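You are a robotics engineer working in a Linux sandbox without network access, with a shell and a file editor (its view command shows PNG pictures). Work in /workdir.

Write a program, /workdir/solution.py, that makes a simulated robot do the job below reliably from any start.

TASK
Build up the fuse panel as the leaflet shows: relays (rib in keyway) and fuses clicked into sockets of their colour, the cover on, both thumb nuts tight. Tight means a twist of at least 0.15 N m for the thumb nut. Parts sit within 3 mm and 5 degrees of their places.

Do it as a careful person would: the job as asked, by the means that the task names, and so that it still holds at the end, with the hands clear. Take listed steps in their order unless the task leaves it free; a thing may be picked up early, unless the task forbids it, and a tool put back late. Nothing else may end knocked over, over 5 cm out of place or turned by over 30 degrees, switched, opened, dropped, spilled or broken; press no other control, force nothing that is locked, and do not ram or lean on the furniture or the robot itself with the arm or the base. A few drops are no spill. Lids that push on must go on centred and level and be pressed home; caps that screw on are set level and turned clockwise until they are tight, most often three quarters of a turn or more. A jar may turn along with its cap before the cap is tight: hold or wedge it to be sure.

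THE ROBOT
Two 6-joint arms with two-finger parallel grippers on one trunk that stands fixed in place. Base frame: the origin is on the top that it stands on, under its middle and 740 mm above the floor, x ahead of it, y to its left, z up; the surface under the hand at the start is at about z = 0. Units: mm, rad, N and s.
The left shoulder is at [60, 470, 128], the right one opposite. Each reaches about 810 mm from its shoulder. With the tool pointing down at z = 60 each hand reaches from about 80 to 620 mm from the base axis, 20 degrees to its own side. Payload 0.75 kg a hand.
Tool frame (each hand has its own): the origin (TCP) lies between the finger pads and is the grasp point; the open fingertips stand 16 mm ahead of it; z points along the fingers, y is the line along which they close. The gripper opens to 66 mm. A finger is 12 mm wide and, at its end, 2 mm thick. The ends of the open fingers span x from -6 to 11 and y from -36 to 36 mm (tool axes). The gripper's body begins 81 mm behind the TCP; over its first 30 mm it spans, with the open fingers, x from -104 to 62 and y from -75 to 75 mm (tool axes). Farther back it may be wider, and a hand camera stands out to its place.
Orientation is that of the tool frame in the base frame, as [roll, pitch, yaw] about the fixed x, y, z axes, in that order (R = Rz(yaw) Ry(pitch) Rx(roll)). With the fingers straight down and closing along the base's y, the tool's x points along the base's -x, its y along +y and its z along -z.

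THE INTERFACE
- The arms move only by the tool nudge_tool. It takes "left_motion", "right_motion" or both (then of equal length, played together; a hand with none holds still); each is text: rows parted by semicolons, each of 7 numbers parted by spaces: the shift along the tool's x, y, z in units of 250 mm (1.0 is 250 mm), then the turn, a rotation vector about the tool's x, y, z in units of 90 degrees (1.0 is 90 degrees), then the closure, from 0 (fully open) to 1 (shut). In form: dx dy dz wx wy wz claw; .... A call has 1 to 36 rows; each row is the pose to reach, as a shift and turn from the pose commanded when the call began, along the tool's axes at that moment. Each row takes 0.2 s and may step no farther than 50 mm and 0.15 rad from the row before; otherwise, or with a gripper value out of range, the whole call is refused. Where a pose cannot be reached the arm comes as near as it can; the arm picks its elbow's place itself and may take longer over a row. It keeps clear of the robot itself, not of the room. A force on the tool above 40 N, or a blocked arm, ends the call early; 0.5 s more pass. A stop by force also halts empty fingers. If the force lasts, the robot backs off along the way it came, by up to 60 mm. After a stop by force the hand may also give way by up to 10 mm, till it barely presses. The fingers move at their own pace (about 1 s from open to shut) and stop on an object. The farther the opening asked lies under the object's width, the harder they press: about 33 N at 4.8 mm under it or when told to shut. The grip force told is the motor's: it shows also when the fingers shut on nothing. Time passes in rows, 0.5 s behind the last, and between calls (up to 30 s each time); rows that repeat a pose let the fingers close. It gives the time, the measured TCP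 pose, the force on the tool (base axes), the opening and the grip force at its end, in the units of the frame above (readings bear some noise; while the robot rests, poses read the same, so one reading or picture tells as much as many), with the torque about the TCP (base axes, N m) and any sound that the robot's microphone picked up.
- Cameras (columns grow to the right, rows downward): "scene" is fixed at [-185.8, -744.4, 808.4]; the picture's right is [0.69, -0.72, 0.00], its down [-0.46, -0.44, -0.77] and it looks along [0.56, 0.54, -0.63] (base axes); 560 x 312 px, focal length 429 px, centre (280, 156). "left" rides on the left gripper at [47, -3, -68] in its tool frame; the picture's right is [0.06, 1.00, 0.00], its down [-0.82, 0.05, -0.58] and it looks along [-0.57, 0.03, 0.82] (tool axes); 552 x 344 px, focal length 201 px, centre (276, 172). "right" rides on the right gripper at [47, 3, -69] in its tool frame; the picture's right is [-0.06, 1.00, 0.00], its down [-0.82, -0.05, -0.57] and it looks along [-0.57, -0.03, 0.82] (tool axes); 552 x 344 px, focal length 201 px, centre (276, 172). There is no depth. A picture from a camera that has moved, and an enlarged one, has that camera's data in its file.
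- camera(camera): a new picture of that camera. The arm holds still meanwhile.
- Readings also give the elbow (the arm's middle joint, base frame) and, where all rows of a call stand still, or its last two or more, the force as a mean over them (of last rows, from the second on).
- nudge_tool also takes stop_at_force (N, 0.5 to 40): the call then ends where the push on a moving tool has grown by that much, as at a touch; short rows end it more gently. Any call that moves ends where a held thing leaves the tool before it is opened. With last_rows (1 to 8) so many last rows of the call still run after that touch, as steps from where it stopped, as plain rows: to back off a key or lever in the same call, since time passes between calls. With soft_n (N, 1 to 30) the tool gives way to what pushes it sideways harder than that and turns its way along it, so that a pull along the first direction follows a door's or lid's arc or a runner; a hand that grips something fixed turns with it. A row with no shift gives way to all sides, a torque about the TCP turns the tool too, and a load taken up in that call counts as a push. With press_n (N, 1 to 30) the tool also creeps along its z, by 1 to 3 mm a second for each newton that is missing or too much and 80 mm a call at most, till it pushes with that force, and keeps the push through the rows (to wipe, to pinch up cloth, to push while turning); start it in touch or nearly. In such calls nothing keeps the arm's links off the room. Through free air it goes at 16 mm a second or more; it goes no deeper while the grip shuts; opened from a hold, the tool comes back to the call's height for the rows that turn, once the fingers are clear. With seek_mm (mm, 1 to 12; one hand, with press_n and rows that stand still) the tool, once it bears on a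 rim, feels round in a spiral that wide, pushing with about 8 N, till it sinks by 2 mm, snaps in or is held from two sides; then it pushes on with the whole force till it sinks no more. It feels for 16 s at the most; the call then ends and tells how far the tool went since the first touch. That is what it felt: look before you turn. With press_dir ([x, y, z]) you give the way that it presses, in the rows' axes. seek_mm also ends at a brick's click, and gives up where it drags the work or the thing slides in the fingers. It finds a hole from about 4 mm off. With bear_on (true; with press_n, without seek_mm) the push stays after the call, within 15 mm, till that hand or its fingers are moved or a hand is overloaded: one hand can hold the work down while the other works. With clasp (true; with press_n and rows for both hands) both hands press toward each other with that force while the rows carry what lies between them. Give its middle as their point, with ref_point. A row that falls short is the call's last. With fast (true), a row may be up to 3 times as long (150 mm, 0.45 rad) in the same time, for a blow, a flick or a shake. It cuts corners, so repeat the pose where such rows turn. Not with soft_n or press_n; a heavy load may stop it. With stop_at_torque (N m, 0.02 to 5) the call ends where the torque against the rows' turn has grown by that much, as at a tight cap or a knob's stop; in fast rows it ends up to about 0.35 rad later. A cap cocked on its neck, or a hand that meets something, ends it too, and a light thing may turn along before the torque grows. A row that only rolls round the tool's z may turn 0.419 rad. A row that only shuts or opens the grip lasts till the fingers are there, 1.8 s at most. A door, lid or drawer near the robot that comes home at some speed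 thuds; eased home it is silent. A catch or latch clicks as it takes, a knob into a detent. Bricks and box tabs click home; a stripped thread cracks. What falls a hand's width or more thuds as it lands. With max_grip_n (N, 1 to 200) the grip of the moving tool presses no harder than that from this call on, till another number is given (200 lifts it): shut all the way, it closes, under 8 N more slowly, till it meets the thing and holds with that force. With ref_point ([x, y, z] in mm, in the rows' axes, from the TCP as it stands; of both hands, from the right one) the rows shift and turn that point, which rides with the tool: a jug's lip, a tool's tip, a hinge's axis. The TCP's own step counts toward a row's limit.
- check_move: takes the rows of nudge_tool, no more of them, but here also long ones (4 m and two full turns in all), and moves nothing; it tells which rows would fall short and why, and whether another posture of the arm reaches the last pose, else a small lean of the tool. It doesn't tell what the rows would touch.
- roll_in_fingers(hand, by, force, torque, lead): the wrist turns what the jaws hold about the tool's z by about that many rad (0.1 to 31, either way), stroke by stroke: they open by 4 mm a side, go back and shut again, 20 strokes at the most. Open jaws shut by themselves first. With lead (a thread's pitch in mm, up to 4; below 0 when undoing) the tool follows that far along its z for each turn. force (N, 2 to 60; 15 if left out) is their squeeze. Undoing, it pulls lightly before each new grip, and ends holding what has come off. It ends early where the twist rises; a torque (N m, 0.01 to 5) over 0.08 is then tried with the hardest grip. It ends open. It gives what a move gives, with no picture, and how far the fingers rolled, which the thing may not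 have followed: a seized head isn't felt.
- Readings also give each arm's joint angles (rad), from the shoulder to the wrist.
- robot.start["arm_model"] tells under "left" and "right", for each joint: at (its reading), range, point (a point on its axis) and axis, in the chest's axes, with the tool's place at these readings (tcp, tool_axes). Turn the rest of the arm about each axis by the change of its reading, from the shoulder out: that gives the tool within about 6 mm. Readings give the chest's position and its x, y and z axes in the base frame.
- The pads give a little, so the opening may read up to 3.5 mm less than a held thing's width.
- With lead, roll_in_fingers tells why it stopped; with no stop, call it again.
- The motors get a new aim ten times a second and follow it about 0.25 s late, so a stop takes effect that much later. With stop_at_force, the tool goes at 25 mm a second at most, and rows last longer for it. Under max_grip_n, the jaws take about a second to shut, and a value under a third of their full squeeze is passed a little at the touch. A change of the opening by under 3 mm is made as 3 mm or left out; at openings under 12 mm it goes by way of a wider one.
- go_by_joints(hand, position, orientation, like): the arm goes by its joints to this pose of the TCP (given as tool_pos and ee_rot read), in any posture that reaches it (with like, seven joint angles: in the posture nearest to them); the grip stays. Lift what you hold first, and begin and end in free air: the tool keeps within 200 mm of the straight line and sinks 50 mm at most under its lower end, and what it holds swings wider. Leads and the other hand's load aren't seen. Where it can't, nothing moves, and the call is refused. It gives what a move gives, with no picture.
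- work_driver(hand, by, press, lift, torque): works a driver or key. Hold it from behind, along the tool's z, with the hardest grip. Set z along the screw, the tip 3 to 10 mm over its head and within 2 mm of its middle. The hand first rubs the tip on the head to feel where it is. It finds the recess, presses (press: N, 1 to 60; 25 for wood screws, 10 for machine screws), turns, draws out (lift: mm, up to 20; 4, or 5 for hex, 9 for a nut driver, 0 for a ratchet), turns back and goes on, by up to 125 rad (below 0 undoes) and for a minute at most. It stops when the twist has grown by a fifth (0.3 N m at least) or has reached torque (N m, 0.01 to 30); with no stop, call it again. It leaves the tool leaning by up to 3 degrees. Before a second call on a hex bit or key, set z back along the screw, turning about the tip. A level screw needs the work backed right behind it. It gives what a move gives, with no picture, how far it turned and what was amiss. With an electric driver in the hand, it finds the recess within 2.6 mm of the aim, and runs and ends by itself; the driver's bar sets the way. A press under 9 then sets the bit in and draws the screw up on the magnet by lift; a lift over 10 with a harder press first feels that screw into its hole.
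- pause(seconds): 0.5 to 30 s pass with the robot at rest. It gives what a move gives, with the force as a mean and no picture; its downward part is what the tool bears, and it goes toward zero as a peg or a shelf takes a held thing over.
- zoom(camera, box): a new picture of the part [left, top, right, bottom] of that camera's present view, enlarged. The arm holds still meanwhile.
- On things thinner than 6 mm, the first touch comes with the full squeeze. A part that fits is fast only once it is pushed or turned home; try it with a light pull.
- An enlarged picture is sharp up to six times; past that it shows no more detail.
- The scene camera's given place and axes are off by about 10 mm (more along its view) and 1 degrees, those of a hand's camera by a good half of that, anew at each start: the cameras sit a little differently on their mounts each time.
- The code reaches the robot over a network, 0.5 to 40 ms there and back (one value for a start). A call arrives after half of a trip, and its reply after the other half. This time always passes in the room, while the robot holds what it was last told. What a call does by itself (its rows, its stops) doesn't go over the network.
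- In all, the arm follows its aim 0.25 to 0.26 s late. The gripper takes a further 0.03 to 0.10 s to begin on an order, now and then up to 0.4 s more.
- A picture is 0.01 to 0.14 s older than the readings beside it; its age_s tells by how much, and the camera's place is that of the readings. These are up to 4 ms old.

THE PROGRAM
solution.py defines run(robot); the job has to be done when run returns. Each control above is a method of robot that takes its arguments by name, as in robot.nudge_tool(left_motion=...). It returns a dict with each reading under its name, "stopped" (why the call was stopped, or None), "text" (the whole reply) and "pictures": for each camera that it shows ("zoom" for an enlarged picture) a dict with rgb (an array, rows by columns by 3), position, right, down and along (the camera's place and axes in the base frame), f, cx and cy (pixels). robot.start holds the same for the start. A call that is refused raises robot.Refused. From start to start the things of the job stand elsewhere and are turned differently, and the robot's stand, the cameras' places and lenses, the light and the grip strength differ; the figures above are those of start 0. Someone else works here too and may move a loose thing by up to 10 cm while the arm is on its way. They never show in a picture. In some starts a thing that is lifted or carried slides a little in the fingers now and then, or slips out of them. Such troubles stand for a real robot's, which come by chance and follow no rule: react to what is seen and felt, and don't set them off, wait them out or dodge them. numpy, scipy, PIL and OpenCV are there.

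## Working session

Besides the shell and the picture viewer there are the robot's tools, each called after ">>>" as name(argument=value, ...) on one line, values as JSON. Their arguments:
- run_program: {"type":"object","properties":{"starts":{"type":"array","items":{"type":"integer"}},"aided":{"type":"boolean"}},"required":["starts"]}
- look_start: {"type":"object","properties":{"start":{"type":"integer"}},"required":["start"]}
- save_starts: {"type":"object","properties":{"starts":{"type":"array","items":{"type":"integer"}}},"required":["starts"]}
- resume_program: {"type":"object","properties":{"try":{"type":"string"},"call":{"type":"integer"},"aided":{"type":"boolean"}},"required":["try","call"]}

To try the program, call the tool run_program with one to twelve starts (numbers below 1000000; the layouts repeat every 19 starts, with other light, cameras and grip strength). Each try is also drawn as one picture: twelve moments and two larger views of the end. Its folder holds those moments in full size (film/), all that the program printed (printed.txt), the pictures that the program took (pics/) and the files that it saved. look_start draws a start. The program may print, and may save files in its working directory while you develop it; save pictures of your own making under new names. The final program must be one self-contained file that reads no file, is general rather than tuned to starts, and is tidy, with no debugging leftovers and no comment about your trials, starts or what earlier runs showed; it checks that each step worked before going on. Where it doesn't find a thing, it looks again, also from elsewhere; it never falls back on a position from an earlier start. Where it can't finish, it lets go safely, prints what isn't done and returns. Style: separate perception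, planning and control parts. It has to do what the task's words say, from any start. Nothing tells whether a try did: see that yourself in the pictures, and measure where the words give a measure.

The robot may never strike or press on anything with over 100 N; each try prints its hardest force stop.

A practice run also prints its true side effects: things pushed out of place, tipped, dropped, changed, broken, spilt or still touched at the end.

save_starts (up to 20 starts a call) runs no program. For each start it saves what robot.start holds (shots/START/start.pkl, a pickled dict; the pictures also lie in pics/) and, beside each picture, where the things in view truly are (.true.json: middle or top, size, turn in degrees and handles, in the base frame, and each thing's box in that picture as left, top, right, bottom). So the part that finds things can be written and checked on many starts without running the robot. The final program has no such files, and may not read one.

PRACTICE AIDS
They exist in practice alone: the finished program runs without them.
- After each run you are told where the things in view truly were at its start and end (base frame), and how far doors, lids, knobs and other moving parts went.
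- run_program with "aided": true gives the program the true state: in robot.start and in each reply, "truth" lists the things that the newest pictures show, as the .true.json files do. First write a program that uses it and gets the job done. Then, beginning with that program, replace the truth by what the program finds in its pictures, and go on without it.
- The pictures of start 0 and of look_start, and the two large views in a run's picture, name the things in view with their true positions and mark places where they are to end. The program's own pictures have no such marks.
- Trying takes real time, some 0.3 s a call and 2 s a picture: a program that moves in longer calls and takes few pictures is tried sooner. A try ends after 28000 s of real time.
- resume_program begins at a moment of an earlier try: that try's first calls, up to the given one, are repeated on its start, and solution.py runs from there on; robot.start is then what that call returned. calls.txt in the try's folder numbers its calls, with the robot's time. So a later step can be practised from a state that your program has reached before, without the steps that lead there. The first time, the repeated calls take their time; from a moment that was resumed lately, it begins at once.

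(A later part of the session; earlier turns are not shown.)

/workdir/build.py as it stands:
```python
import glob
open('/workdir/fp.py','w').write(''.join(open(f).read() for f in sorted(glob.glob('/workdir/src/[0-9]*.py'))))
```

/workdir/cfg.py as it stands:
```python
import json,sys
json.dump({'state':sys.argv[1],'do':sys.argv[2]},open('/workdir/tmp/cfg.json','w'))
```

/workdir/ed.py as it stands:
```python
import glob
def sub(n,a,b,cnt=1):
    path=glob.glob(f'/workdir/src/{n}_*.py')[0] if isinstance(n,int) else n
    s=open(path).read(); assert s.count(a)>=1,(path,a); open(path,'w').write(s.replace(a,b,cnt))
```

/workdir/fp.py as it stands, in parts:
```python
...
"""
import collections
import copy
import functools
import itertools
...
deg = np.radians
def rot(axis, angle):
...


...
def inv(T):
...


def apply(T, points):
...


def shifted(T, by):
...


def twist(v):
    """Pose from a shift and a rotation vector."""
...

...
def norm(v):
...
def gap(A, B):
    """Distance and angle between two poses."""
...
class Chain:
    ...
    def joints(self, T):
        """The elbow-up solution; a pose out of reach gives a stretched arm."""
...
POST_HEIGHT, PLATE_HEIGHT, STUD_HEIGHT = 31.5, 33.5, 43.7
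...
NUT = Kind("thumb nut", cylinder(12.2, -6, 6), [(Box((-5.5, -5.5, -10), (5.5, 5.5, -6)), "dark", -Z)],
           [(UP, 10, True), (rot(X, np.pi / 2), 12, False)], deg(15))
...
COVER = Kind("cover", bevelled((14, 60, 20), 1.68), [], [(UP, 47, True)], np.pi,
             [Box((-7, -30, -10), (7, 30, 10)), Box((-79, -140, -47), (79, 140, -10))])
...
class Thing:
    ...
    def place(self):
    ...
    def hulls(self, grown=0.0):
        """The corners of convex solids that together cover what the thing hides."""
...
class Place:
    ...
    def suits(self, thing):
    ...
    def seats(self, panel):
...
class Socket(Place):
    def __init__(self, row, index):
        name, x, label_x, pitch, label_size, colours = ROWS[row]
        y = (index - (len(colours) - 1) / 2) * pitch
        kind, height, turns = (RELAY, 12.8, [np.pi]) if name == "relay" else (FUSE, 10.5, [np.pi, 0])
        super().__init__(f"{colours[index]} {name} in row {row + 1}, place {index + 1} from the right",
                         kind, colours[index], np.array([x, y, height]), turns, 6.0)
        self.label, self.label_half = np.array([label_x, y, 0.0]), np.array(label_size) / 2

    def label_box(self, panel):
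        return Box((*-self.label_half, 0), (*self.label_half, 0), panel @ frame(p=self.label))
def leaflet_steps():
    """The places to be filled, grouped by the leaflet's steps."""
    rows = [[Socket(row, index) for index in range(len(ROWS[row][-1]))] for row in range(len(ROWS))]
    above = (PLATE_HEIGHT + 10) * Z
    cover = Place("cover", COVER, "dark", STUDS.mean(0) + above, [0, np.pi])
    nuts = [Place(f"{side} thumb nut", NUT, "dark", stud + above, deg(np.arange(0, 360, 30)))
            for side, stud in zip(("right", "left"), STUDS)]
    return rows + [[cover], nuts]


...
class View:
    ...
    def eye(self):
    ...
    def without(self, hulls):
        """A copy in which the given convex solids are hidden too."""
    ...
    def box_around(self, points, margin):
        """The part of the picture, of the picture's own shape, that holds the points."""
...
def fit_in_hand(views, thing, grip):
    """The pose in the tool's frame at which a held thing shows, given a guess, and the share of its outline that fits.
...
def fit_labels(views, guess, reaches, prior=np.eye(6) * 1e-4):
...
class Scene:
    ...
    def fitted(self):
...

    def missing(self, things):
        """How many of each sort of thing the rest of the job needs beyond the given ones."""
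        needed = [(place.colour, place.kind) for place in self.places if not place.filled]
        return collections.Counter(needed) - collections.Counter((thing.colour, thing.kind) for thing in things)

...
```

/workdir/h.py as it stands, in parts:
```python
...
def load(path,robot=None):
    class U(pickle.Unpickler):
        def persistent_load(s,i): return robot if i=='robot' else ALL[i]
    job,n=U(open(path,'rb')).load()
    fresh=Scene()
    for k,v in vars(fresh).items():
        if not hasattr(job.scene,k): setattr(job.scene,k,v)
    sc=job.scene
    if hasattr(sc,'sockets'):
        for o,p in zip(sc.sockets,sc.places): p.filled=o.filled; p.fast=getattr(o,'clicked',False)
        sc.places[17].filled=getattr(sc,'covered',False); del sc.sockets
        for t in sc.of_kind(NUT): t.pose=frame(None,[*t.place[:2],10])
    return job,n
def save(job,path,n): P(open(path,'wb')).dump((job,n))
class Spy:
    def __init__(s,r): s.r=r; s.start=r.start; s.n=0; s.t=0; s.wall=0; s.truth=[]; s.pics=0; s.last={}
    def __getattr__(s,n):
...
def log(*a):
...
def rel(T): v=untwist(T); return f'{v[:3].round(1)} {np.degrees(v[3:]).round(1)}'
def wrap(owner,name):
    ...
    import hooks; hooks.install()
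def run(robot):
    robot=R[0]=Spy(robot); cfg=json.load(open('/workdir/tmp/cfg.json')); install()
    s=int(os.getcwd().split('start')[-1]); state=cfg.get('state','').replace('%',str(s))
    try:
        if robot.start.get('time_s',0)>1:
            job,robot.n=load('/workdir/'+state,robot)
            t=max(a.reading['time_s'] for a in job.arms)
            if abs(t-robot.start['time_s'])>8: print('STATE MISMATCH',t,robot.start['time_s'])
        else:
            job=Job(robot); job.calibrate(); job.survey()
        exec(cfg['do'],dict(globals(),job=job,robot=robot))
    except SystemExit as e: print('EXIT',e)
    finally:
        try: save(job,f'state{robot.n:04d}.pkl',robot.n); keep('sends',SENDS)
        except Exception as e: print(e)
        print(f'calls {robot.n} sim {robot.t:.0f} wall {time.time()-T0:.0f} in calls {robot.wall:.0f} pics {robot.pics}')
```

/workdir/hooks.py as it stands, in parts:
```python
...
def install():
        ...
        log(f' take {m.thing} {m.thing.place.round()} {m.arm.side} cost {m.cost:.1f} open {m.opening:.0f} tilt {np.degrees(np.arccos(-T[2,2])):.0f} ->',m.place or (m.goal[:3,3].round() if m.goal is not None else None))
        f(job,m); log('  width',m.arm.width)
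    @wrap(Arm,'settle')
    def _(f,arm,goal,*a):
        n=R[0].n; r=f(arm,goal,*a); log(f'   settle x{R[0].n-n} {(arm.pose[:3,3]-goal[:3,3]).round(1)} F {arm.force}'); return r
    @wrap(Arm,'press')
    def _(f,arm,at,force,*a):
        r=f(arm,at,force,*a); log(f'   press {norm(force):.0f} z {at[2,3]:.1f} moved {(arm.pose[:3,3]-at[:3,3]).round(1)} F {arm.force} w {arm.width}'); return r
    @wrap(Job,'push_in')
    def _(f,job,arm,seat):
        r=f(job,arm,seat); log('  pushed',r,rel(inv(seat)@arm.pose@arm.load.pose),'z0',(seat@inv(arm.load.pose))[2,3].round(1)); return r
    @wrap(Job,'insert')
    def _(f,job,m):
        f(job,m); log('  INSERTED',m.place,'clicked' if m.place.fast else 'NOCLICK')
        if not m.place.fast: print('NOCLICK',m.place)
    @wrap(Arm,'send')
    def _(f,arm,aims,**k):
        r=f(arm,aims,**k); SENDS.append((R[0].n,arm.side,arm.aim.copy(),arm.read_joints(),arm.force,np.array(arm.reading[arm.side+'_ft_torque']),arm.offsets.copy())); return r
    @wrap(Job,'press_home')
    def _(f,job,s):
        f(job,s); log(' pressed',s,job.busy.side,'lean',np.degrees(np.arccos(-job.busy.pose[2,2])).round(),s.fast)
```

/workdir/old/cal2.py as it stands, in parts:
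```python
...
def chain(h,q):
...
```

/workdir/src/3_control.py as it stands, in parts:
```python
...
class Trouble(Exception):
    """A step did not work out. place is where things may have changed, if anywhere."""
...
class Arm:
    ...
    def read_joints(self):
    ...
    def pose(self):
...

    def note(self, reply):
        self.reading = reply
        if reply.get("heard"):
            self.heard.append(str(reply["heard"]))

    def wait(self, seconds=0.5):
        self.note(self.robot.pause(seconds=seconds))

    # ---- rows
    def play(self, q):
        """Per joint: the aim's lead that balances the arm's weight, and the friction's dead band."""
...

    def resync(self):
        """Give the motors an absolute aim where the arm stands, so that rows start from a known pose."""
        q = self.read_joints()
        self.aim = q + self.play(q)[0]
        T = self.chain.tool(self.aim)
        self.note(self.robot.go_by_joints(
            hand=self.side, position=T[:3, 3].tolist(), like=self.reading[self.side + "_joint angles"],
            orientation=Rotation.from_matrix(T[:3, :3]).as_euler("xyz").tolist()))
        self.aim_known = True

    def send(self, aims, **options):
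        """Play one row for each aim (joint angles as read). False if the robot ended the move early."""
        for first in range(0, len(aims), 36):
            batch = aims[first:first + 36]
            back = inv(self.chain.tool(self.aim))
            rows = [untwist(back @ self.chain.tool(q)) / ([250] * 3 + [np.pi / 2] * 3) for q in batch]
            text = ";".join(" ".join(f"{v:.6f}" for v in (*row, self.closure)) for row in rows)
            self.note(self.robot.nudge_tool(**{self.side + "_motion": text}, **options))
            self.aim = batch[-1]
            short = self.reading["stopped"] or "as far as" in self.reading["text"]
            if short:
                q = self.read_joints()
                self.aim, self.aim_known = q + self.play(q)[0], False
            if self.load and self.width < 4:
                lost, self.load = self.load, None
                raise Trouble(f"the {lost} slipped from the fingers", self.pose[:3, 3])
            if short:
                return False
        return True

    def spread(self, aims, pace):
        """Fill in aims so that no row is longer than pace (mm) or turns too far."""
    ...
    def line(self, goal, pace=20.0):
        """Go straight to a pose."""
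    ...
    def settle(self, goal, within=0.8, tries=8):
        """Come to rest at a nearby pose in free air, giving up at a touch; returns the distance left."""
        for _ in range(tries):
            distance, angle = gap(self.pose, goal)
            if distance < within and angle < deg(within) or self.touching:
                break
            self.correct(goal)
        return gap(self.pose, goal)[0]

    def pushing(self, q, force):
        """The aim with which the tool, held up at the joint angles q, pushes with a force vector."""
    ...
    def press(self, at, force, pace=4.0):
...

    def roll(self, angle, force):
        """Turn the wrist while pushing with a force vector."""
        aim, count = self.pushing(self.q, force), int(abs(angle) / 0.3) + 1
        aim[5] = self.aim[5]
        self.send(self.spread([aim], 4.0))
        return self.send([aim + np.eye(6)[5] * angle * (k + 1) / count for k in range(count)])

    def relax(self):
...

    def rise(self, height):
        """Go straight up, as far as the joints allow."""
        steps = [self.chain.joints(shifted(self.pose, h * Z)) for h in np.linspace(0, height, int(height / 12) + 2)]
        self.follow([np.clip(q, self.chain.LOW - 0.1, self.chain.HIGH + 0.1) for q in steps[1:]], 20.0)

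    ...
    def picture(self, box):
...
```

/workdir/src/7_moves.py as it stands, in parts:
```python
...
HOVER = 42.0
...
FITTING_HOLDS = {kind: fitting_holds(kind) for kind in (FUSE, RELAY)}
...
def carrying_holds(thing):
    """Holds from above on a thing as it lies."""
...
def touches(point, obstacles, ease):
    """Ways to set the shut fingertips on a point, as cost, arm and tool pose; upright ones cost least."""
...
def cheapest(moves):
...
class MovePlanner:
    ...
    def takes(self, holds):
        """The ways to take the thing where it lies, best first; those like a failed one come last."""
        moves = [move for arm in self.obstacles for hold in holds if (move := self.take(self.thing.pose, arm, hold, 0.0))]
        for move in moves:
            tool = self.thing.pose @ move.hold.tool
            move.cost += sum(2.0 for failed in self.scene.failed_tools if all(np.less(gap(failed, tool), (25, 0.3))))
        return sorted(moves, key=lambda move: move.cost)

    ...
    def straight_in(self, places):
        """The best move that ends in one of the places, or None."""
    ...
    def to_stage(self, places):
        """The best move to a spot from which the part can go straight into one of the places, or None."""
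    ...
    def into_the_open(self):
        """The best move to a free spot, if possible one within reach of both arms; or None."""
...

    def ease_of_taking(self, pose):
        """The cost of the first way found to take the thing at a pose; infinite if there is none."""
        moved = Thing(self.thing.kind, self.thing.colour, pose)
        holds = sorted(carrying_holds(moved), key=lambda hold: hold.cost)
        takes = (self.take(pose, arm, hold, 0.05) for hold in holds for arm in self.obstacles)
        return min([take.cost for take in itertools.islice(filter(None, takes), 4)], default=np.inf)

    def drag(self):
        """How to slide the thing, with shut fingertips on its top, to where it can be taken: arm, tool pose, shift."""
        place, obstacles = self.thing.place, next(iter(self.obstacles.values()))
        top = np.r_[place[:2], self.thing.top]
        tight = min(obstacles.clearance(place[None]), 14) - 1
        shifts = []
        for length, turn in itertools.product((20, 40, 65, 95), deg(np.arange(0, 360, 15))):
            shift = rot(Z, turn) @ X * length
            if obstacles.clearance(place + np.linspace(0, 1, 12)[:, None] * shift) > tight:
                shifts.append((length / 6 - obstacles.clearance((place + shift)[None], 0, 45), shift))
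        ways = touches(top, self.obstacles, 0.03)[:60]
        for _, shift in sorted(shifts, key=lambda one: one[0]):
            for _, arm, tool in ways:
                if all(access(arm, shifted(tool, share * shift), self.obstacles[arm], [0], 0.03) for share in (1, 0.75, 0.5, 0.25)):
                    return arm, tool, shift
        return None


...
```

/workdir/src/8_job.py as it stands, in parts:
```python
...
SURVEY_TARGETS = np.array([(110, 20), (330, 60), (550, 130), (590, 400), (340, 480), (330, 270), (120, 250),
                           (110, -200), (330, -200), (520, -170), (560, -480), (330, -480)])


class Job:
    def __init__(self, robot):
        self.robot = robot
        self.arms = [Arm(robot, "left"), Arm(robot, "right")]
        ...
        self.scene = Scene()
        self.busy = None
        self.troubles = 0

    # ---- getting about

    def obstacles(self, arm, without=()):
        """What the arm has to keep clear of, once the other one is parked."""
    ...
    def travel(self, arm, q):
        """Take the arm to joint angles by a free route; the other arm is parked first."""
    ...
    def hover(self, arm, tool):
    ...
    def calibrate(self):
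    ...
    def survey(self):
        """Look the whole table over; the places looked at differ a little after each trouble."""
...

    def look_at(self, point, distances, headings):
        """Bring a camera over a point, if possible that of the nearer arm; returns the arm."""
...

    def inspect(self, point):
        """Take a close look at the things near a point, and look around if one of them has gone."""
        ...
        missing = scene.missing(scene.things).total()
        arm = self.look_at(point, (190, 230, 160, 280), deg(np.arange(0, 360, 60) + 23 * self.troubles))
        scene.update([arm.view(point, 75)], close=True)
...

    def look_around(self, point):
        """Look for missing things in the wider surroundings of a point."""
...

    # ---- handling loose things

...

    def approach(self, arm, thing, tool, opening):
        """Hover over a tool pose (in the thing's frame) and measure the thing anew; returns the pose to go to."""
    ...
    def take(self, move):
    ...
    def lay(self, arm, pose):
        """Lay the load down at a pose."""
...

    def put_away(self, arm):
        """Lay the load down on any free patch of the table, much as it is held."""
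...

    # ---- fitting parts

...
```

View /workdir/tmp/g.png

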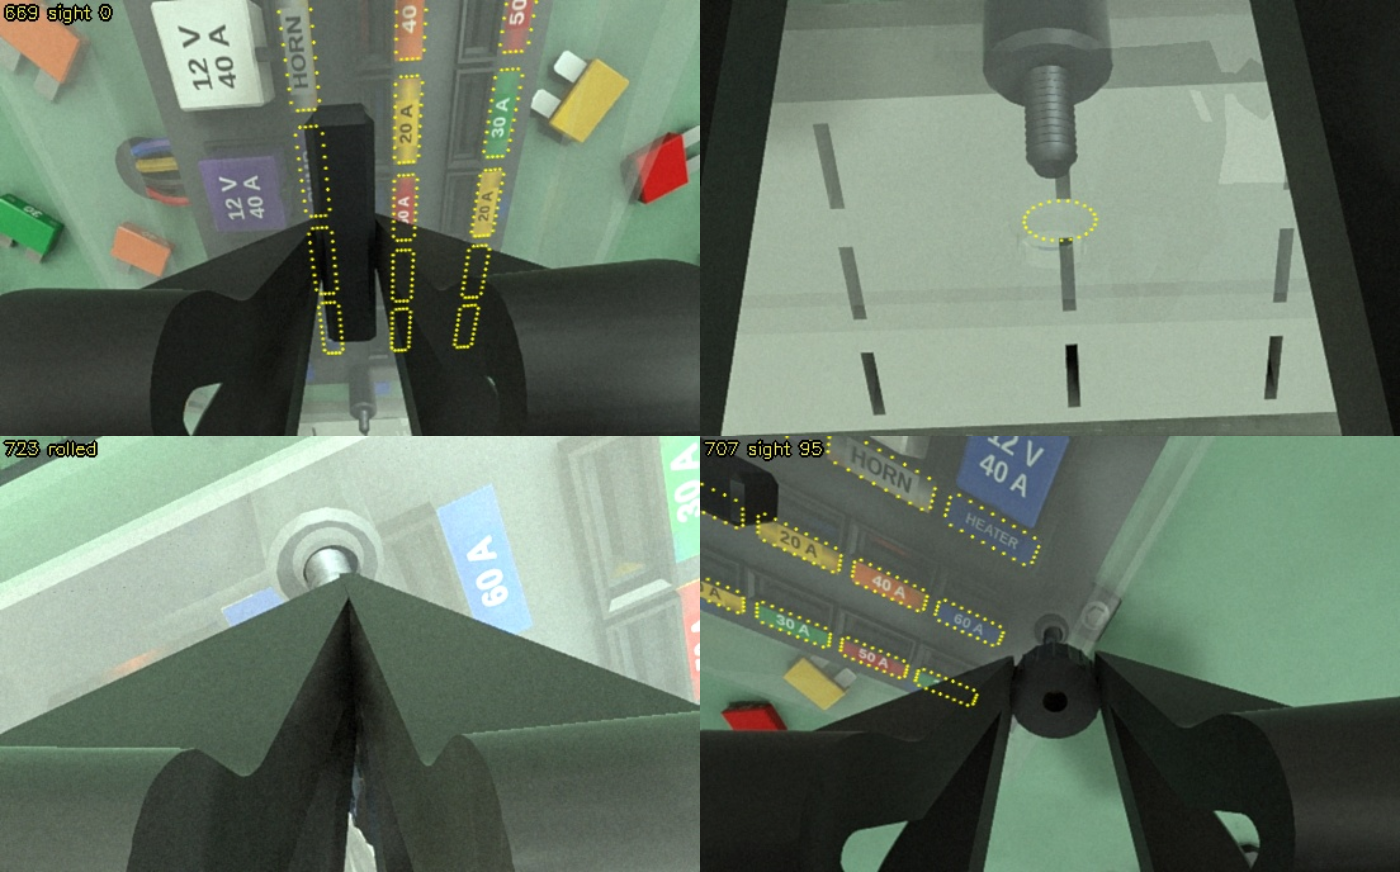

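```bash
cd /workdir
python3 - <<'E'
from ed import sub
s=open('src/8_job.py').read()
i=s.index('    # ---- fitting parts')
s=s[:i]+'''    def slide(self, thing, arm, tool, shift):
        """Drag a thing along the table with the shut fingertips on its top."""
        tool = self.approach(arm, thing, inv(thing.pose) @ tool, 30)
        arm.grip(0)
        arm.line(shifted(tool, 8 * Z))
        arm.settle(shifted(tool, 7 * Z), 1.0)
        arm.line(tool, 8)
        arm.press(arm.pose, -6 * Z)
        arm.drag(shift, -6 * Z)
        arm.relax()
        arm.rise(HOVER)
        thing.pose = shifted(thing.pose, shift)
        self.inspect(thing.place)

    def free(self, thing):
        """Work toward a thing that the fingers cannot get at: take a neighbour away, or slide the thing out."""
        self.troubles += 1
        for other in self.scene.neighbours(thing):
            if self.planner(thing, other).takes(carrying_holds(thing)):
                if not other.checked:
                    return self.inspect(other.place)
                if move := self.planner(other).into_the_open():
                    self.take(move)
                    return self.lay(move.arm, move.goal)
        way = self.planner(thing).drag()
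        if way is None:
            raise Trouble(f"the {thing} cannot be reached", thing.place)
        self.slide(thing, *way)

    # ---- fitting things to the panel

    def line_up(self, arm, seat):
        """Measure, over a seat, how the load sits in the fingers; returns the seat as this camera sees it."""
        load, scene = arm.load, self.scene
        corners = apply(inv(arm.mount @ twist(arm.mount_error)) @ load.pose, load.kind.body)
        box, views = arm.lens.box_around(corners, 14), []
        for by in (HOVER * Z - 18 * X, 26 * Z):
            arm.line(shifted(seat, by) @ inv(load.pose))
            views.append(arm.picture(box))
        grip, share = fit_in_hand(views, load, load.pose)
        if share < 0.45:
            raise Trouble(f"the {load} does not show in the fingers")
        load.pose = grip
        view = arm.view(seat[:3, 3], 75)
        hidden = [Thing(load.kind, load.colour, view.tool @ grip)] + scene.fitted()
        view = view.without([thing.hulls(1.5)[0] for thing in hidden])
        fit = fit_labels([view], scene.panel, (3, 2, 1, 0.6), np.diag([6, 6, 10] + [4e5] * 3))
        return fit.pose @ inv(scene.panel) @ seat if fit.matched > 25 and fit.share > 0.45 else seat

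    def offer(self, arm, seat, engage):
        """Bring the load over a seat and try a few times to engage it there."""
        self.hover(arm, shifted(seat, 20 * Z * (arm.load.kind is COVER) - 18 * X) @ inv(arm.load.pose))
        for _ in range(3):
            if engage(Fitting(arm, self.line_up(arm, seat))):
                return
            self.troubles += 0.5
            arm.rise(20)
        raise Trouble(f"the {arm.load} does not go into its place")

    def insert(self, move):
        arm, socket = move.arm, move.place
        arm.heard.clear()
        self.offer(arm, move.goal, Fitting.push_in)
        socket.filled, socket.fast = True, "snap" in arm.heard
        arm.grip(move.hold.width + 4)
        arm.rise(30)

    def press_home(self, socket):
        """Press on the part in a socket with the shut fingertips till it clicks."""
        scene = self.scene
        top = apply(scene.panel, socket.middle + (socket.kind.size[2] / 2 + socket.started) * Z)
        ways = touches(top, {arm: self.obstacles(arm) for arm in self.arms}, 0.15)
        if not ways or socket.presses == 3:
            scene.count_as_loose(socket)
            raise Trouble(f"the {socket} has to be put in again")
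        _, arm, tool = min(ways, key=lambda way: way[0] + norm(way[1].chain.shoulder - top) / 60 + scene.distrust(way[2])
                           + 0.2 * abs(way[1].chain.joints(way[2]) - way[1].q).sum())
        socket.presses += 1
        arm.grip(0)
        self.travel(arm, arm.chain.joints(shifted(tool, 19 * Z)))
        socket.fast = arm.click(tool)
        arm.line(shifted(tool, 29 * Z))
        if not socket.fast:
            scene.failed_tools.append(tool)
            raise Trouble(f"the {socket} did not click")

    def put_cover_on(self, move):
        self.offer(move.arm, move.goal, Fitting.lower_onto_studs)
        move.place.filled = move.place.fast = True
        move.arm.grip(move.hold.width + 20)
        move.arm.rise(HOVER)

    def screw_on(self, move):
        arm, grip = move.arm, move.arm.load.pose
        wound_back = lambda seat: abs(arm.chain.joints(seat @ inv(grip))[5] + 2.55)
        seat = min(move.place.seats(self.scene.panel), key=wound_back)
        self.offer(arm, shifted(seat, move.place.started * Z), Fitting.start_thread)
        move.place.filled = True
        self.run_down(arm, move.place)

    def run_down(self, arm, place):
        """Turn the nut between the fingers until it is tight on the cover."""
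        seat = place.seats(self.scene.panel)[0]
        height = lambda: (arm.pose @ inv(FITTING_HOLDS[NUT][0].tool))[2, 3] - seat[2, 3]
        for _ in range(8):
            tight = arm.screw()
            if tight and height() < 3.5 or arm.width < 4 or height() < -4:
                break
        place.fast = tight and height() < 3.5 and arm.withstands(TIGHT)
        lost = arm.width < 4
        arm.grip(42)
        arm.rise(HOVER)
        if lost:
            place.filled = False
            raise Trouble(f"the {place} came off its stud", seat[:3, 3])
        if not place.fast:
            raise Trouble(f"the {place} is not tight yet")

    def tighten(self, place):
        """Take hold of a nut that sits loose on its stud, and turn it tight."""
        nut = Thing(NUT, place.colour, shifted(place.seats(self.scene.panel)[0], 3 * Z))
        move = cheapest(self.planner(nut).takes(FITTING_HOLDS[NUT]))
        if move is None:
            raise Trouble(f"the {place} cannot be reached")
        arm, tool = move.arm, nut.pose @ move.hold.tool
        self.hover(arm, tool)
        arm.grip(move.opening)
        arm.line(tool, 10)
        arm.settle(tool)
        self.run_down(arm, place)

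    # ---- what to do next

    def effort(self, thing, places):
        planner = self.planner(thing)
        move = planner.straight_in([place for place in places if place.suits(thing)])
        if move:
            return move.cost - thing.checked
        return 20 + min([take.cost for take in planner.takes(carrying_holds(thing))], default=20) - thing.checked

    def fetch(self, places):
        """Bring the handiest thing one move nearer to one of the places."""
        things = [thing for thing in self.scene.things if any(place.suits(thing) for place in places)]
        if not things:
            self.troubles += 6
            return self.survey()
        thing = min(things, key=lambda thing: self.effort(thing, places))
        if not thing.checked:
            return self.inspect(thing.place)
        planner, places = self.planner(thing), [place for place in places if place.suits(thing)]
        move = planner.straight_in(places) or planner.to_stage(places) or planner.into_the_open()
        if move is None:
            return self.free(thing)
        self.take(move)
        if move.place is None:
            return self.lay(move.arm, move.goal)
        {COVER: self.put_cover_on, NUT: self.screw_on}.get(thing.kind, self.insert)(move)

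    def advance(self, step):
        """Do the next thing toward a step of the leaflet."""
        loose = [place for place in step if place.filled and not place.fast]
        if self.busy and self.busy.load:
            self.put_away(self.busy)
        elif self.doubts:
            self.clear_up(self.doubts.pop())
        elif loose:
            (self.tighten if loose[0].kind is NUT else self.press_home)(loose[0])
        else:
            self.fetch([place for place in step if not place.filled])

    def attempt(self, action, *arguments):
        """Carry out an action; after a trouble, get the hand clear and note where things may have changed."""
        while True:
            try:
                return action(*arguments)
            except Trouble as trouble:
                print(f"Trouble: {trouble}.")
                self.troubles += 1
                if trouble.place is not None:
                    self.doubts.append(trouble.place)
                if self.busy is None or action == self.busy.rise:
                    return
                action, arguments = self.busy.rise, [HOVER]

    def build(self):
        """Go through the leaflet's steps in their order, as far as possible."""
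        for step in self.scene.steps:
            while not all(place.fast for place in step):
                if self.troubles > MOST_TROUBLES:
                    return
                self.attempt(self.advance, step)

    def finish(self):
        """Let go, take the hands clear, and tell what is left to do."""
        if self.busy and self.busy.load:
            self.attempt(self.put_away, self.busy)
        if self.busy:
            self.attempt(self.park, self.busy)
        left = [str(place) for place in self.scene.places if not place.fast]
        print("Not done: " + "; ".join(left) + "." if left else "The fuse panel is built up.")


def run(robot):
    job = Job(robot)
    while job.scene.table is None and job.troubles < 3:
        job.attempt(job.get_bearings)
    if job.scene.table is not None:
        job.build()
    job.finish()
'''
open('src/8_job.py','w').write(s)
sub(8,'''        self.busy = None
        self.troubles = 0
''','''        self.busy = None
        self.troubles = 0
        self.doubts = []
''')
sub(8,'''(330, -480)])

''','''(330, -480)])
MOST_TROUBLES = 45
TIGHT = 0.22

''')
sub(8,'''    def look_at(self, point''','''    def get_bearings(self):
        self.calibrate()
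        self.survey()

    def look_at(self, point''')
sub(8,'''    # ---- handling loose things''','''    def clear_up(self, point):
        """Find out what has changed around a point."""
        self.inspect(point)
        if self.scene.missing(self.scene.things):
            self.look_around(point)

    # ---- handling loose things''')
sub(8,'''        arm = self.look_at(point, (190, 230, 160, 280), deg(np.arange(0, 360, 60) + 23 * self.troubles))''','''        arm = self.look_at(point, (190, 230, 160, 280), deg(np.arange(0, 360, 60) + 23 * self.troubles))''')
# control
sub(3,'''    def note(self, reply):
        self.reading = reply
        if reply.get("heard"):
            self.heard.append(str(reply["heard"]))

    def wait(self, seconds=0.5):
        self.note(self.robot.pause(seconds=seconds))
''','''    def call(self, control, **arguments):
        """Use one of the robot's controls, and take note of its readings."""
        try:
            self.reading = control(**arguments)
        except self.robot.Refused as refusal:
            raise Trouble(f"the robot refused a move ({refusal})") from None
        if self.reading.get("heard"):
            self.heard.append(str(self.reading["heard"]))

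    def wait(self):
        self.call(self.robot.pause, seconds=0.5)
''')
sub(3,'''        q = self.read_joints()
        self.aim = q + self.play(q)[0]
        T = self.chain.tool(self.aim)
        self.note(self.robot.go_by_joints(
            hand=self.side, position=T[:3, 3].tolist(), like=self.reading[self.side + "_joint angles"],
            orientation=Rotation.from_matrix(T[:3, :3]).as_euler("xyz").tolist()))
        self.aim_known = True
''','''        self.guess_aim()
        T = self.chain.tool(self.aim)
        with contextlib.suppress(Trouble):
            self.call(self.robot.go_by_joints, hand=self.side, like=self.reading[self.side + "_joint angles"],
                      position=T[:3, 3].tolist(), orientation=Rotation.from_matrix(T[:3, :3]).as_euler("xyz").tolist())
            self.aim_known = True
''')
sub(3,'''    def resync(self):''','''    def guess_aim(self):
        """Assume that the motors aim where the arm stands, as they do after the robot has ended a move by itself."""
        q = self.read_joints()
        self.aim, self.aim_known = q + self.play(q)[0], False

    def resync(self):''')
sub(3,'def send(self, aims, **options):','def send(self, aims):')
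sub(3,'''self.note(self.robot.nudge_tool(**{self.side + "_motion": text}, **options))''','''self.call(self.robot.nudge_tool, **{self.side + "_motion": text})''')
sub(3,'''                q = self.read_joints()
                self.aim, self.aim_known = q + self.play(q)[0], False
''','''                self.guess_aim()
''')
sub(3,'''        for _ in range(tries):
            distance, angle = gap(self.pose, goal)
            if distance < within and angle < deg(within) or self.touching:
                break
''','''        for done in range(tries):
            distance, angle = gap(self.pose, goal)
            if max(distance, np.degrees(angle)) < within * (1 + done / 8) or self.touching:
                break
''')
sub(3,'''    def roll(self, angle, force):''','''    def drag(self, shift, force):
        """Go straight along a shift while pushing with a force vector."""
        start, last, aims = self.pose, self.q, []
        for share in np.linspace(0, 1, int(norm(shift) / 4) + 2)[1:]:
            q = self.chain.joints(shifted(start, share * shift))
            aims.append(self.pushing(q, force) + self.play(q)[1] * np.clip((q - last) / 0.002, -1, 1))
            last = q
        return self.send(self.spread(aims, 8.0))

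    def click(self, top):
        """From above, press harder and harder on something whose top is near a pose; True once it has clicked."""
        self.line(shifted(top, 8 * Z))
        self.settle(shifted(top, 7 * Z), 1.0, 3)
        self.line(shifted(top, -3 * Z), 8)
        self.heard.clear()
        for force in (15, 22, 28, 33, 37):
            if "snap" not in self.heard:
                self.press(shifted(top, (self.pose - top)[2, 3] * Z), -force * Z)
        self.relax()
        return "snap" in self.heard

    def screw(self):
        """Turn a nut clockwise for a while, stroke by stroke; True if its twist ended that."""
        self.load = None
        self.call(self.robot.roll_in_fingers, hand=self.side, by=20, force=15, torque=0.25, lead=1.0)
        self.guess_aim()
        self.closure = 1 - self.width / self.FULL_WIDTH
        return "twist" in (self.reading["stopped"] or "")

    def withstands(self, torque):
        """Whether a nut between the fingers bears that much clockwise twist, once it has been turned on with it."""
        self.send(self.spread([self.aim * [1, 1, 1, 1, 1, 0]], 45.0))
        self.grip(0)
        for _ in range(12):
            self.roll(0.03)
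            if self.width > 4 and abs(self.reading[self.side + "_ft_torque"][2]) > torque:
                return True
        return False

    def roll(self, angle, force=(0, 0, 0)):''')
sub(3,'''    def rise(self, height):''','''    def rise(self, height):''')
open('src/3_control.py','a').write('''

class Fitting:
    """Moves that join the load of an arm to a seat. Heights are those of the load over the seat."""

    def __init__(self, arm, seat):
        self.arm, self.seat, self.grip = arm, seat, arm.load.pose

    def at(self, height):
        return shifted(self.seat, height * Z) @ inv(self.grip)

    @property
    def height(self):
        return (inv(self.seat) @ self.arm.pose @ self.grip)[2, 3]

    def come_down(self, clear, to):
        """Come to rest at a height that is clear, then go straight down."""
        self.arm.line(self.at(clear + 1))
        self.arm.settle(self.at(clear), 0.5)
        self.arm.line(self.at(to), 5)

    def push_in(self):
        """Push a part into its socket till it is well started; False if it does not go in."""
        self.come_down(19, 9)
        for force in (10, 16, 22):
            if self.height < 6 or force > 10 and self.height > 11.5:
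                break
            self.arm.press(self.at(self.height), -force * Z)
        started = self.height < 9
        self.arm.relax()
        return started

    def lower_onto_studs(self):
        """Lower the cover over the studs, feeling round for its holes; False if it does not come down."""
        self.come_down(16, 8)
        for radius, turn in itertools.product((0, 1.5, 3), deg([0, 90, 180, 270])):
            if self.height < 9.5:
                break
            self.arm.press(shifted(self.at(self.height), rot(Z, turn) @ X * radius), -4 * Z)
        if self.height < 9.5:
            self.arm.line(self.at(0), 5)
            self.arm.press(self.at(self.height), -8 * Z)
        down = self.height < 2.5
        self.arm.relax()
        return down

    def start_thread(self):
        """Set a nut on its stud and turn it; True if it then stands a pull."""
        self.come_down(5, -1)
        self.arm.press(self.arm.pose, -6 * Z)
        self.arm.roll(5.1, -6 * Z)
        before = self.height
        self.arm.press(self.arm.pose, 9 * Z)
        holds = self.height < before + 0.7
        self.arm.relax()
        return holds
''')
sub(1,'import collections\n','import collections\nimport contextlib\n')
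sub(2,'''        self.label, self.label_half = np.array([label_x, y, 0.0]), np.array(label_size) / 2
''','''        self.label, self.label_half = np.array([label_x, y, 0.0]), np.array(label_size) / 2
        self.presses = 0
''')
sub(2,'''stud + above, deg(np.arange(0, 360, 30)))''','''stud + above, deg(np.arange(0, 360, 15)), STUD_HEIGHT - PLATE_HEIGHT)''')
sub(5,'''    def missing(self, things):''','''    def neighbours(self, thing):
        """The small things near a thing, nearest first."""
        near = [other for other in self.things if other is not thing and other.kind is not COVER]
        return sorted((other for other in near if norm(other.place - thing.place) < 80), key=lambda other: norm(other.place - thing.place))

    def distrust(self, tool):
        """A cost for tool poses that are like those with which something failed."""
        return sum(2.0 for failed in self.failed_tools if all(np.less(gap(failed, tool), (25, 0.3))))

    def count_as_loose(self, socket):
        """Take the part in a socket for one that still has to be put in."""
        part = Thing(socket.kind, socket.colour, shifted(socket.seats(self.panel)[0], socket.started / 2 * Z))
        part.checked, socket.filled, socket.presses = True, False, 0
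        self.things.append(part)

    def missing(self, things):''')
sub(7,'''            tool = self.thing.pose @ move.hold.tool
            move.cost += sum(2.0 for failed in self.scene.failed_tools if all(np.less(gap(failed, tool), (25, 0.3))))
''','''            move.cost += self.scene.distrust(self.thing.pose @ move.hold.tool)
''')
s=open('src/7_moves.py').read()
i=s.index('    def ease_of_taking'); j=s.index('    def drag(self)')
open('src/7_moves.py','w').write(s[:i]+s[j:])
# harness
sub('h.py',"def __init__(s,r): s.r=r;","def __init__(s,r): s.r=r; s.Refused=r.Refused;")
sub('h.py',"""    sc=job.scene
""","""    sc=job.scene
    if not hasattr(job,'doubts'): job.doubts=[]
    for p,q in zip(sc.places,fresh.places):
        for k,v in vars(q).items():
            if k not in('filled','fast','presses') or not hasattr(p,k): setattr(p,k,v)
""")
s=open('hooks.py').read()
i=s.index("    @wrap(Job,'push_in')"); j=s.index("    @wrap(Arm,'send')")
s=s[:i]+'''    for name in('push_in','lower_onto_studs','start_thread'):
        @wrap(Fitting,name)
        def _(f,s,name=name):
            r=f(s); log(' ',name,r,rel(inv(s.seat)@s.arm.pose@s.grip),'z0',s.at(0)[2,3].round(1)); return r
    for name in('insert','put_cover_on','screw_on'):
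        @wrap(Job,name)
        def _(f,job,m):
            f(job,m); log('  FITTED',m.place,m.place.fast)
    @wrap(Arm,'click')
    def _(f,arm,top):
        r=f(arm,top); log('  click',r,arm.side,'lean',np.degrees(np.arccos(-arm.pose[2,2])).round(),'off',(arm.pose-top)[:3,3].round(1)); return r
    @wrap(Arm,'screw')
    def _(f,arm):
        r=f(arm); log('  screw',r,arm.reading.get('fingers rolled'),arm.pose[:3,3].round(1),arm.width,arm.q[5].round(2)); return r
    @wrap(Arm,'roll')
    def _(f,arm,*a):
        r=f(arm,*a); log('   roll',a[0],arm.pose[:3,3].round(1),'q5',arm.q[5].round(3),'lag',(arm.aim-arm.read_joints())[5].round(3),arm.reading[arm.side+'_ft_torque'],arm.width); return r
    @wrap(Job,'slide')
    def _(f,job,t,arm,tool,shift):
        log(' slide',t,t.place.round(),arm.side,shift.round(),'tilt',np.degrees(np.arccos(-tool[2,2])).round()); f(job,t,arm,tool,shift)
    @wrap(Job,'put_away')
    def _(f,job,arm): log(' put away',arm.load); f(job,arm)
'''+s[j:s.index("    @wrap(Job,'press_home')")]
open('hooks.py','w').write(s)
E
sed -i 's/^def run(robot):$/def run(robot):/' src/8_job.py; python3 build.py; python3 -c "import h,hooks; hooks.install()"; grep -n "^from\|^import" dev.py; cat runs/026_start0/calls.txt | tail -2
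```

```text
1:from fp import *
2:import json,glob,pickle,sys,os,time
689 911.5 s nudge_tool
690 913.0 s nudge_tool
```

```bash
cd /workdir; python3 - <<'E'
from ed import sub
sub(3,'''        self.send(self.spread([self.aim * [1, 1, 1, 1, 1, 0]], 45.0))
        self.grip(0)
        for _ in range(12):
            self.roll(0.03)
''','''        self.grip(0)
        for _ in range(20):
            self.send([self.aim + np.eye(6)[5] * 0.012])
''')
sub(3,'''        self.arm.press(self.arm.pose, 9 * Z)
        holds = self.height < before + 0.7
        self.arm.relax()
        return holds
''','''        self.arm.press(self.arm.pose, 14 * Z)
        holds = self.height < before + 1.0
        self.arm.relax()
        if not holds:
            self.arm.roll(-5.1, 0 * Z)
        return holds
''')
sub(3,'def roll(self, angle, force=(0, 0, 0)):','def roll(self, angle, force):')
sub('hooks.py',"""    @wrap(Job,'slide')""","""    @wrap(Arm,'withstands')
    def _(f,arm,t):
        n=R[0].n; q=arm.q[5]; r=f(arm,t); log('  withstands',r,R[0].n-n,'turned',(arm.q[5]-q).round(3),'lag',(arm.aim-arm.read_joints())[5].round(3),arm.reading[arm.side+'_ft_torque'],arm.width); return r
    @wrap(Job,'slide')""")
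sub('h.py',"job=Job(robot); job.calibrate(); job.survey()","job=Job(robot); job.attempt(job.get_bearings)")
E
python3 build.py; python3 cfg.py runs/026_start0/state0690.pkl '
job.scene.steps=job.scene.steps[4:]; job.build(); job.finish()'
```

```text
(no output)
```

>>> resume_program(try="026_start0", call=690)

```text
start 0: the program ran to its end; ended at 1449 s after 123 calls; force stops 0; side effects: none; picture: runs/029_start0/film.png
truly, at the start (base frame, mm): panel cover middle [345.0, -480.0, 29.0], turned 135.0 degrees; blue relay middle [440.0, 61.0, 14.0], turned -157.0 degrees; white relay middle [333.0, 409.0, 14.0], turned -95.0 degrees; purple relay middle [432.0, 435.0, 14.0], turned 84.0 degrees; white relay middle [546.0, 190.0, 14.0], turned -4.0 degrees; blue relay middle [569.0, 351.0, 14.0], turned 121.0 degrees; yellow blade fuse middle [421.0, 130.0, 5.0], turned 63.0 degrees; red blade fuse middle [489.0, 251.0, 5.0], turned -48.0 degrees; yellow blade fuse middle [168.0, -71.0, 5.0], turned -118.0 degrees; orange blade fuse middle [402.0, -1.0, 5.0], turned -36.0 degrees; blue blade fuse middle [124.0, 177.0, 5.0], turned 108.0 degrees; orange blade fuse middle [407.0, -103.0, 5.0], turned -48.0 degrees; blue blade fuse middle [268.0, 113.0, 9.0], turned -178.0 degrees; yellow blade fuse middle [162.0, 84.0, 5.0], turned 104.0 degrees; green blade fuse middle [162.0, 301.0, 5.0], turned 10.0 degrees; red blade fuse middle [108.0, -37.0, 5.0], turned 121.0 degrees
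truly, at the end (base frame, mm): panel cover middle [275.0, -51.0, 59.0], turned -90.0 degrees; white relay middle [314.0, -94.0, 41.0], turned -90.0 degrees; purple relay middle [314.0, -50.0, 41.0], turned -90.0 degrees; white relay middle [314.0, -6.0, 41.0], turned -90.0 degrees; blue relay middle [314.0, 39.0, 41.0], turned -90.0 degrees; green blade fuse middle [462.0, -21.0, 5.0], turned -45.0 degrees; yellow blade fuse middle [421.0, 130.0, 5.0], turned 63.0 degrees; red blade fuse middle [489.0, 251.0, 5.0], turned -48.0 degrees; yellow blade fuse middle [168.0, -71.0, 5.0], turned -118.0 degrees; orange blade fuse middle [402.0, -1.0, 5.0], turned -36.0 degrees; blue blade fuse middle [124.0, 177.0, 5.0], turned 108.0 degrees; orange blade fuse middle [407.0, -103.0, 5.0], turned -48.0 degrees; yellow blade fuse middle [162.0, 84.0, 5.0], turned 104.0 degrees; green blade fuse middle [162.0, 301.0, 5.0], turned 10.0 degrees; green blade fuse middle [360.0, 112.0, 5.0], turned 138.0 degrees; thumb nut middle [275.0, 74.0, 77.0], turned 20.0 degrees
Not done: white relay in row 1, place 2 from the right; blue fuse in row 2, place 1 from the right; orange fuse in row 2, place 2 from the right; yellow fuse in row 2, place 3 from the right; red fuse in row 2, place 4 from the right; yellow fuse in row 2, place 5 from the right; green fuse in row 2, place 6 from the right; green fuse in row 3, place 1 from the right; red fuse in row 3, place 2 from the right; green fuse in row 3, place 3 from the right; yellow fuse in row 3, place 4 from the right; blue fuse in row 3, place 5 from the right; orange fuse in row 3, place 6 from the right; cover.
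calls 813 sim 1448 wall 540 in calls 530 pics 14
```

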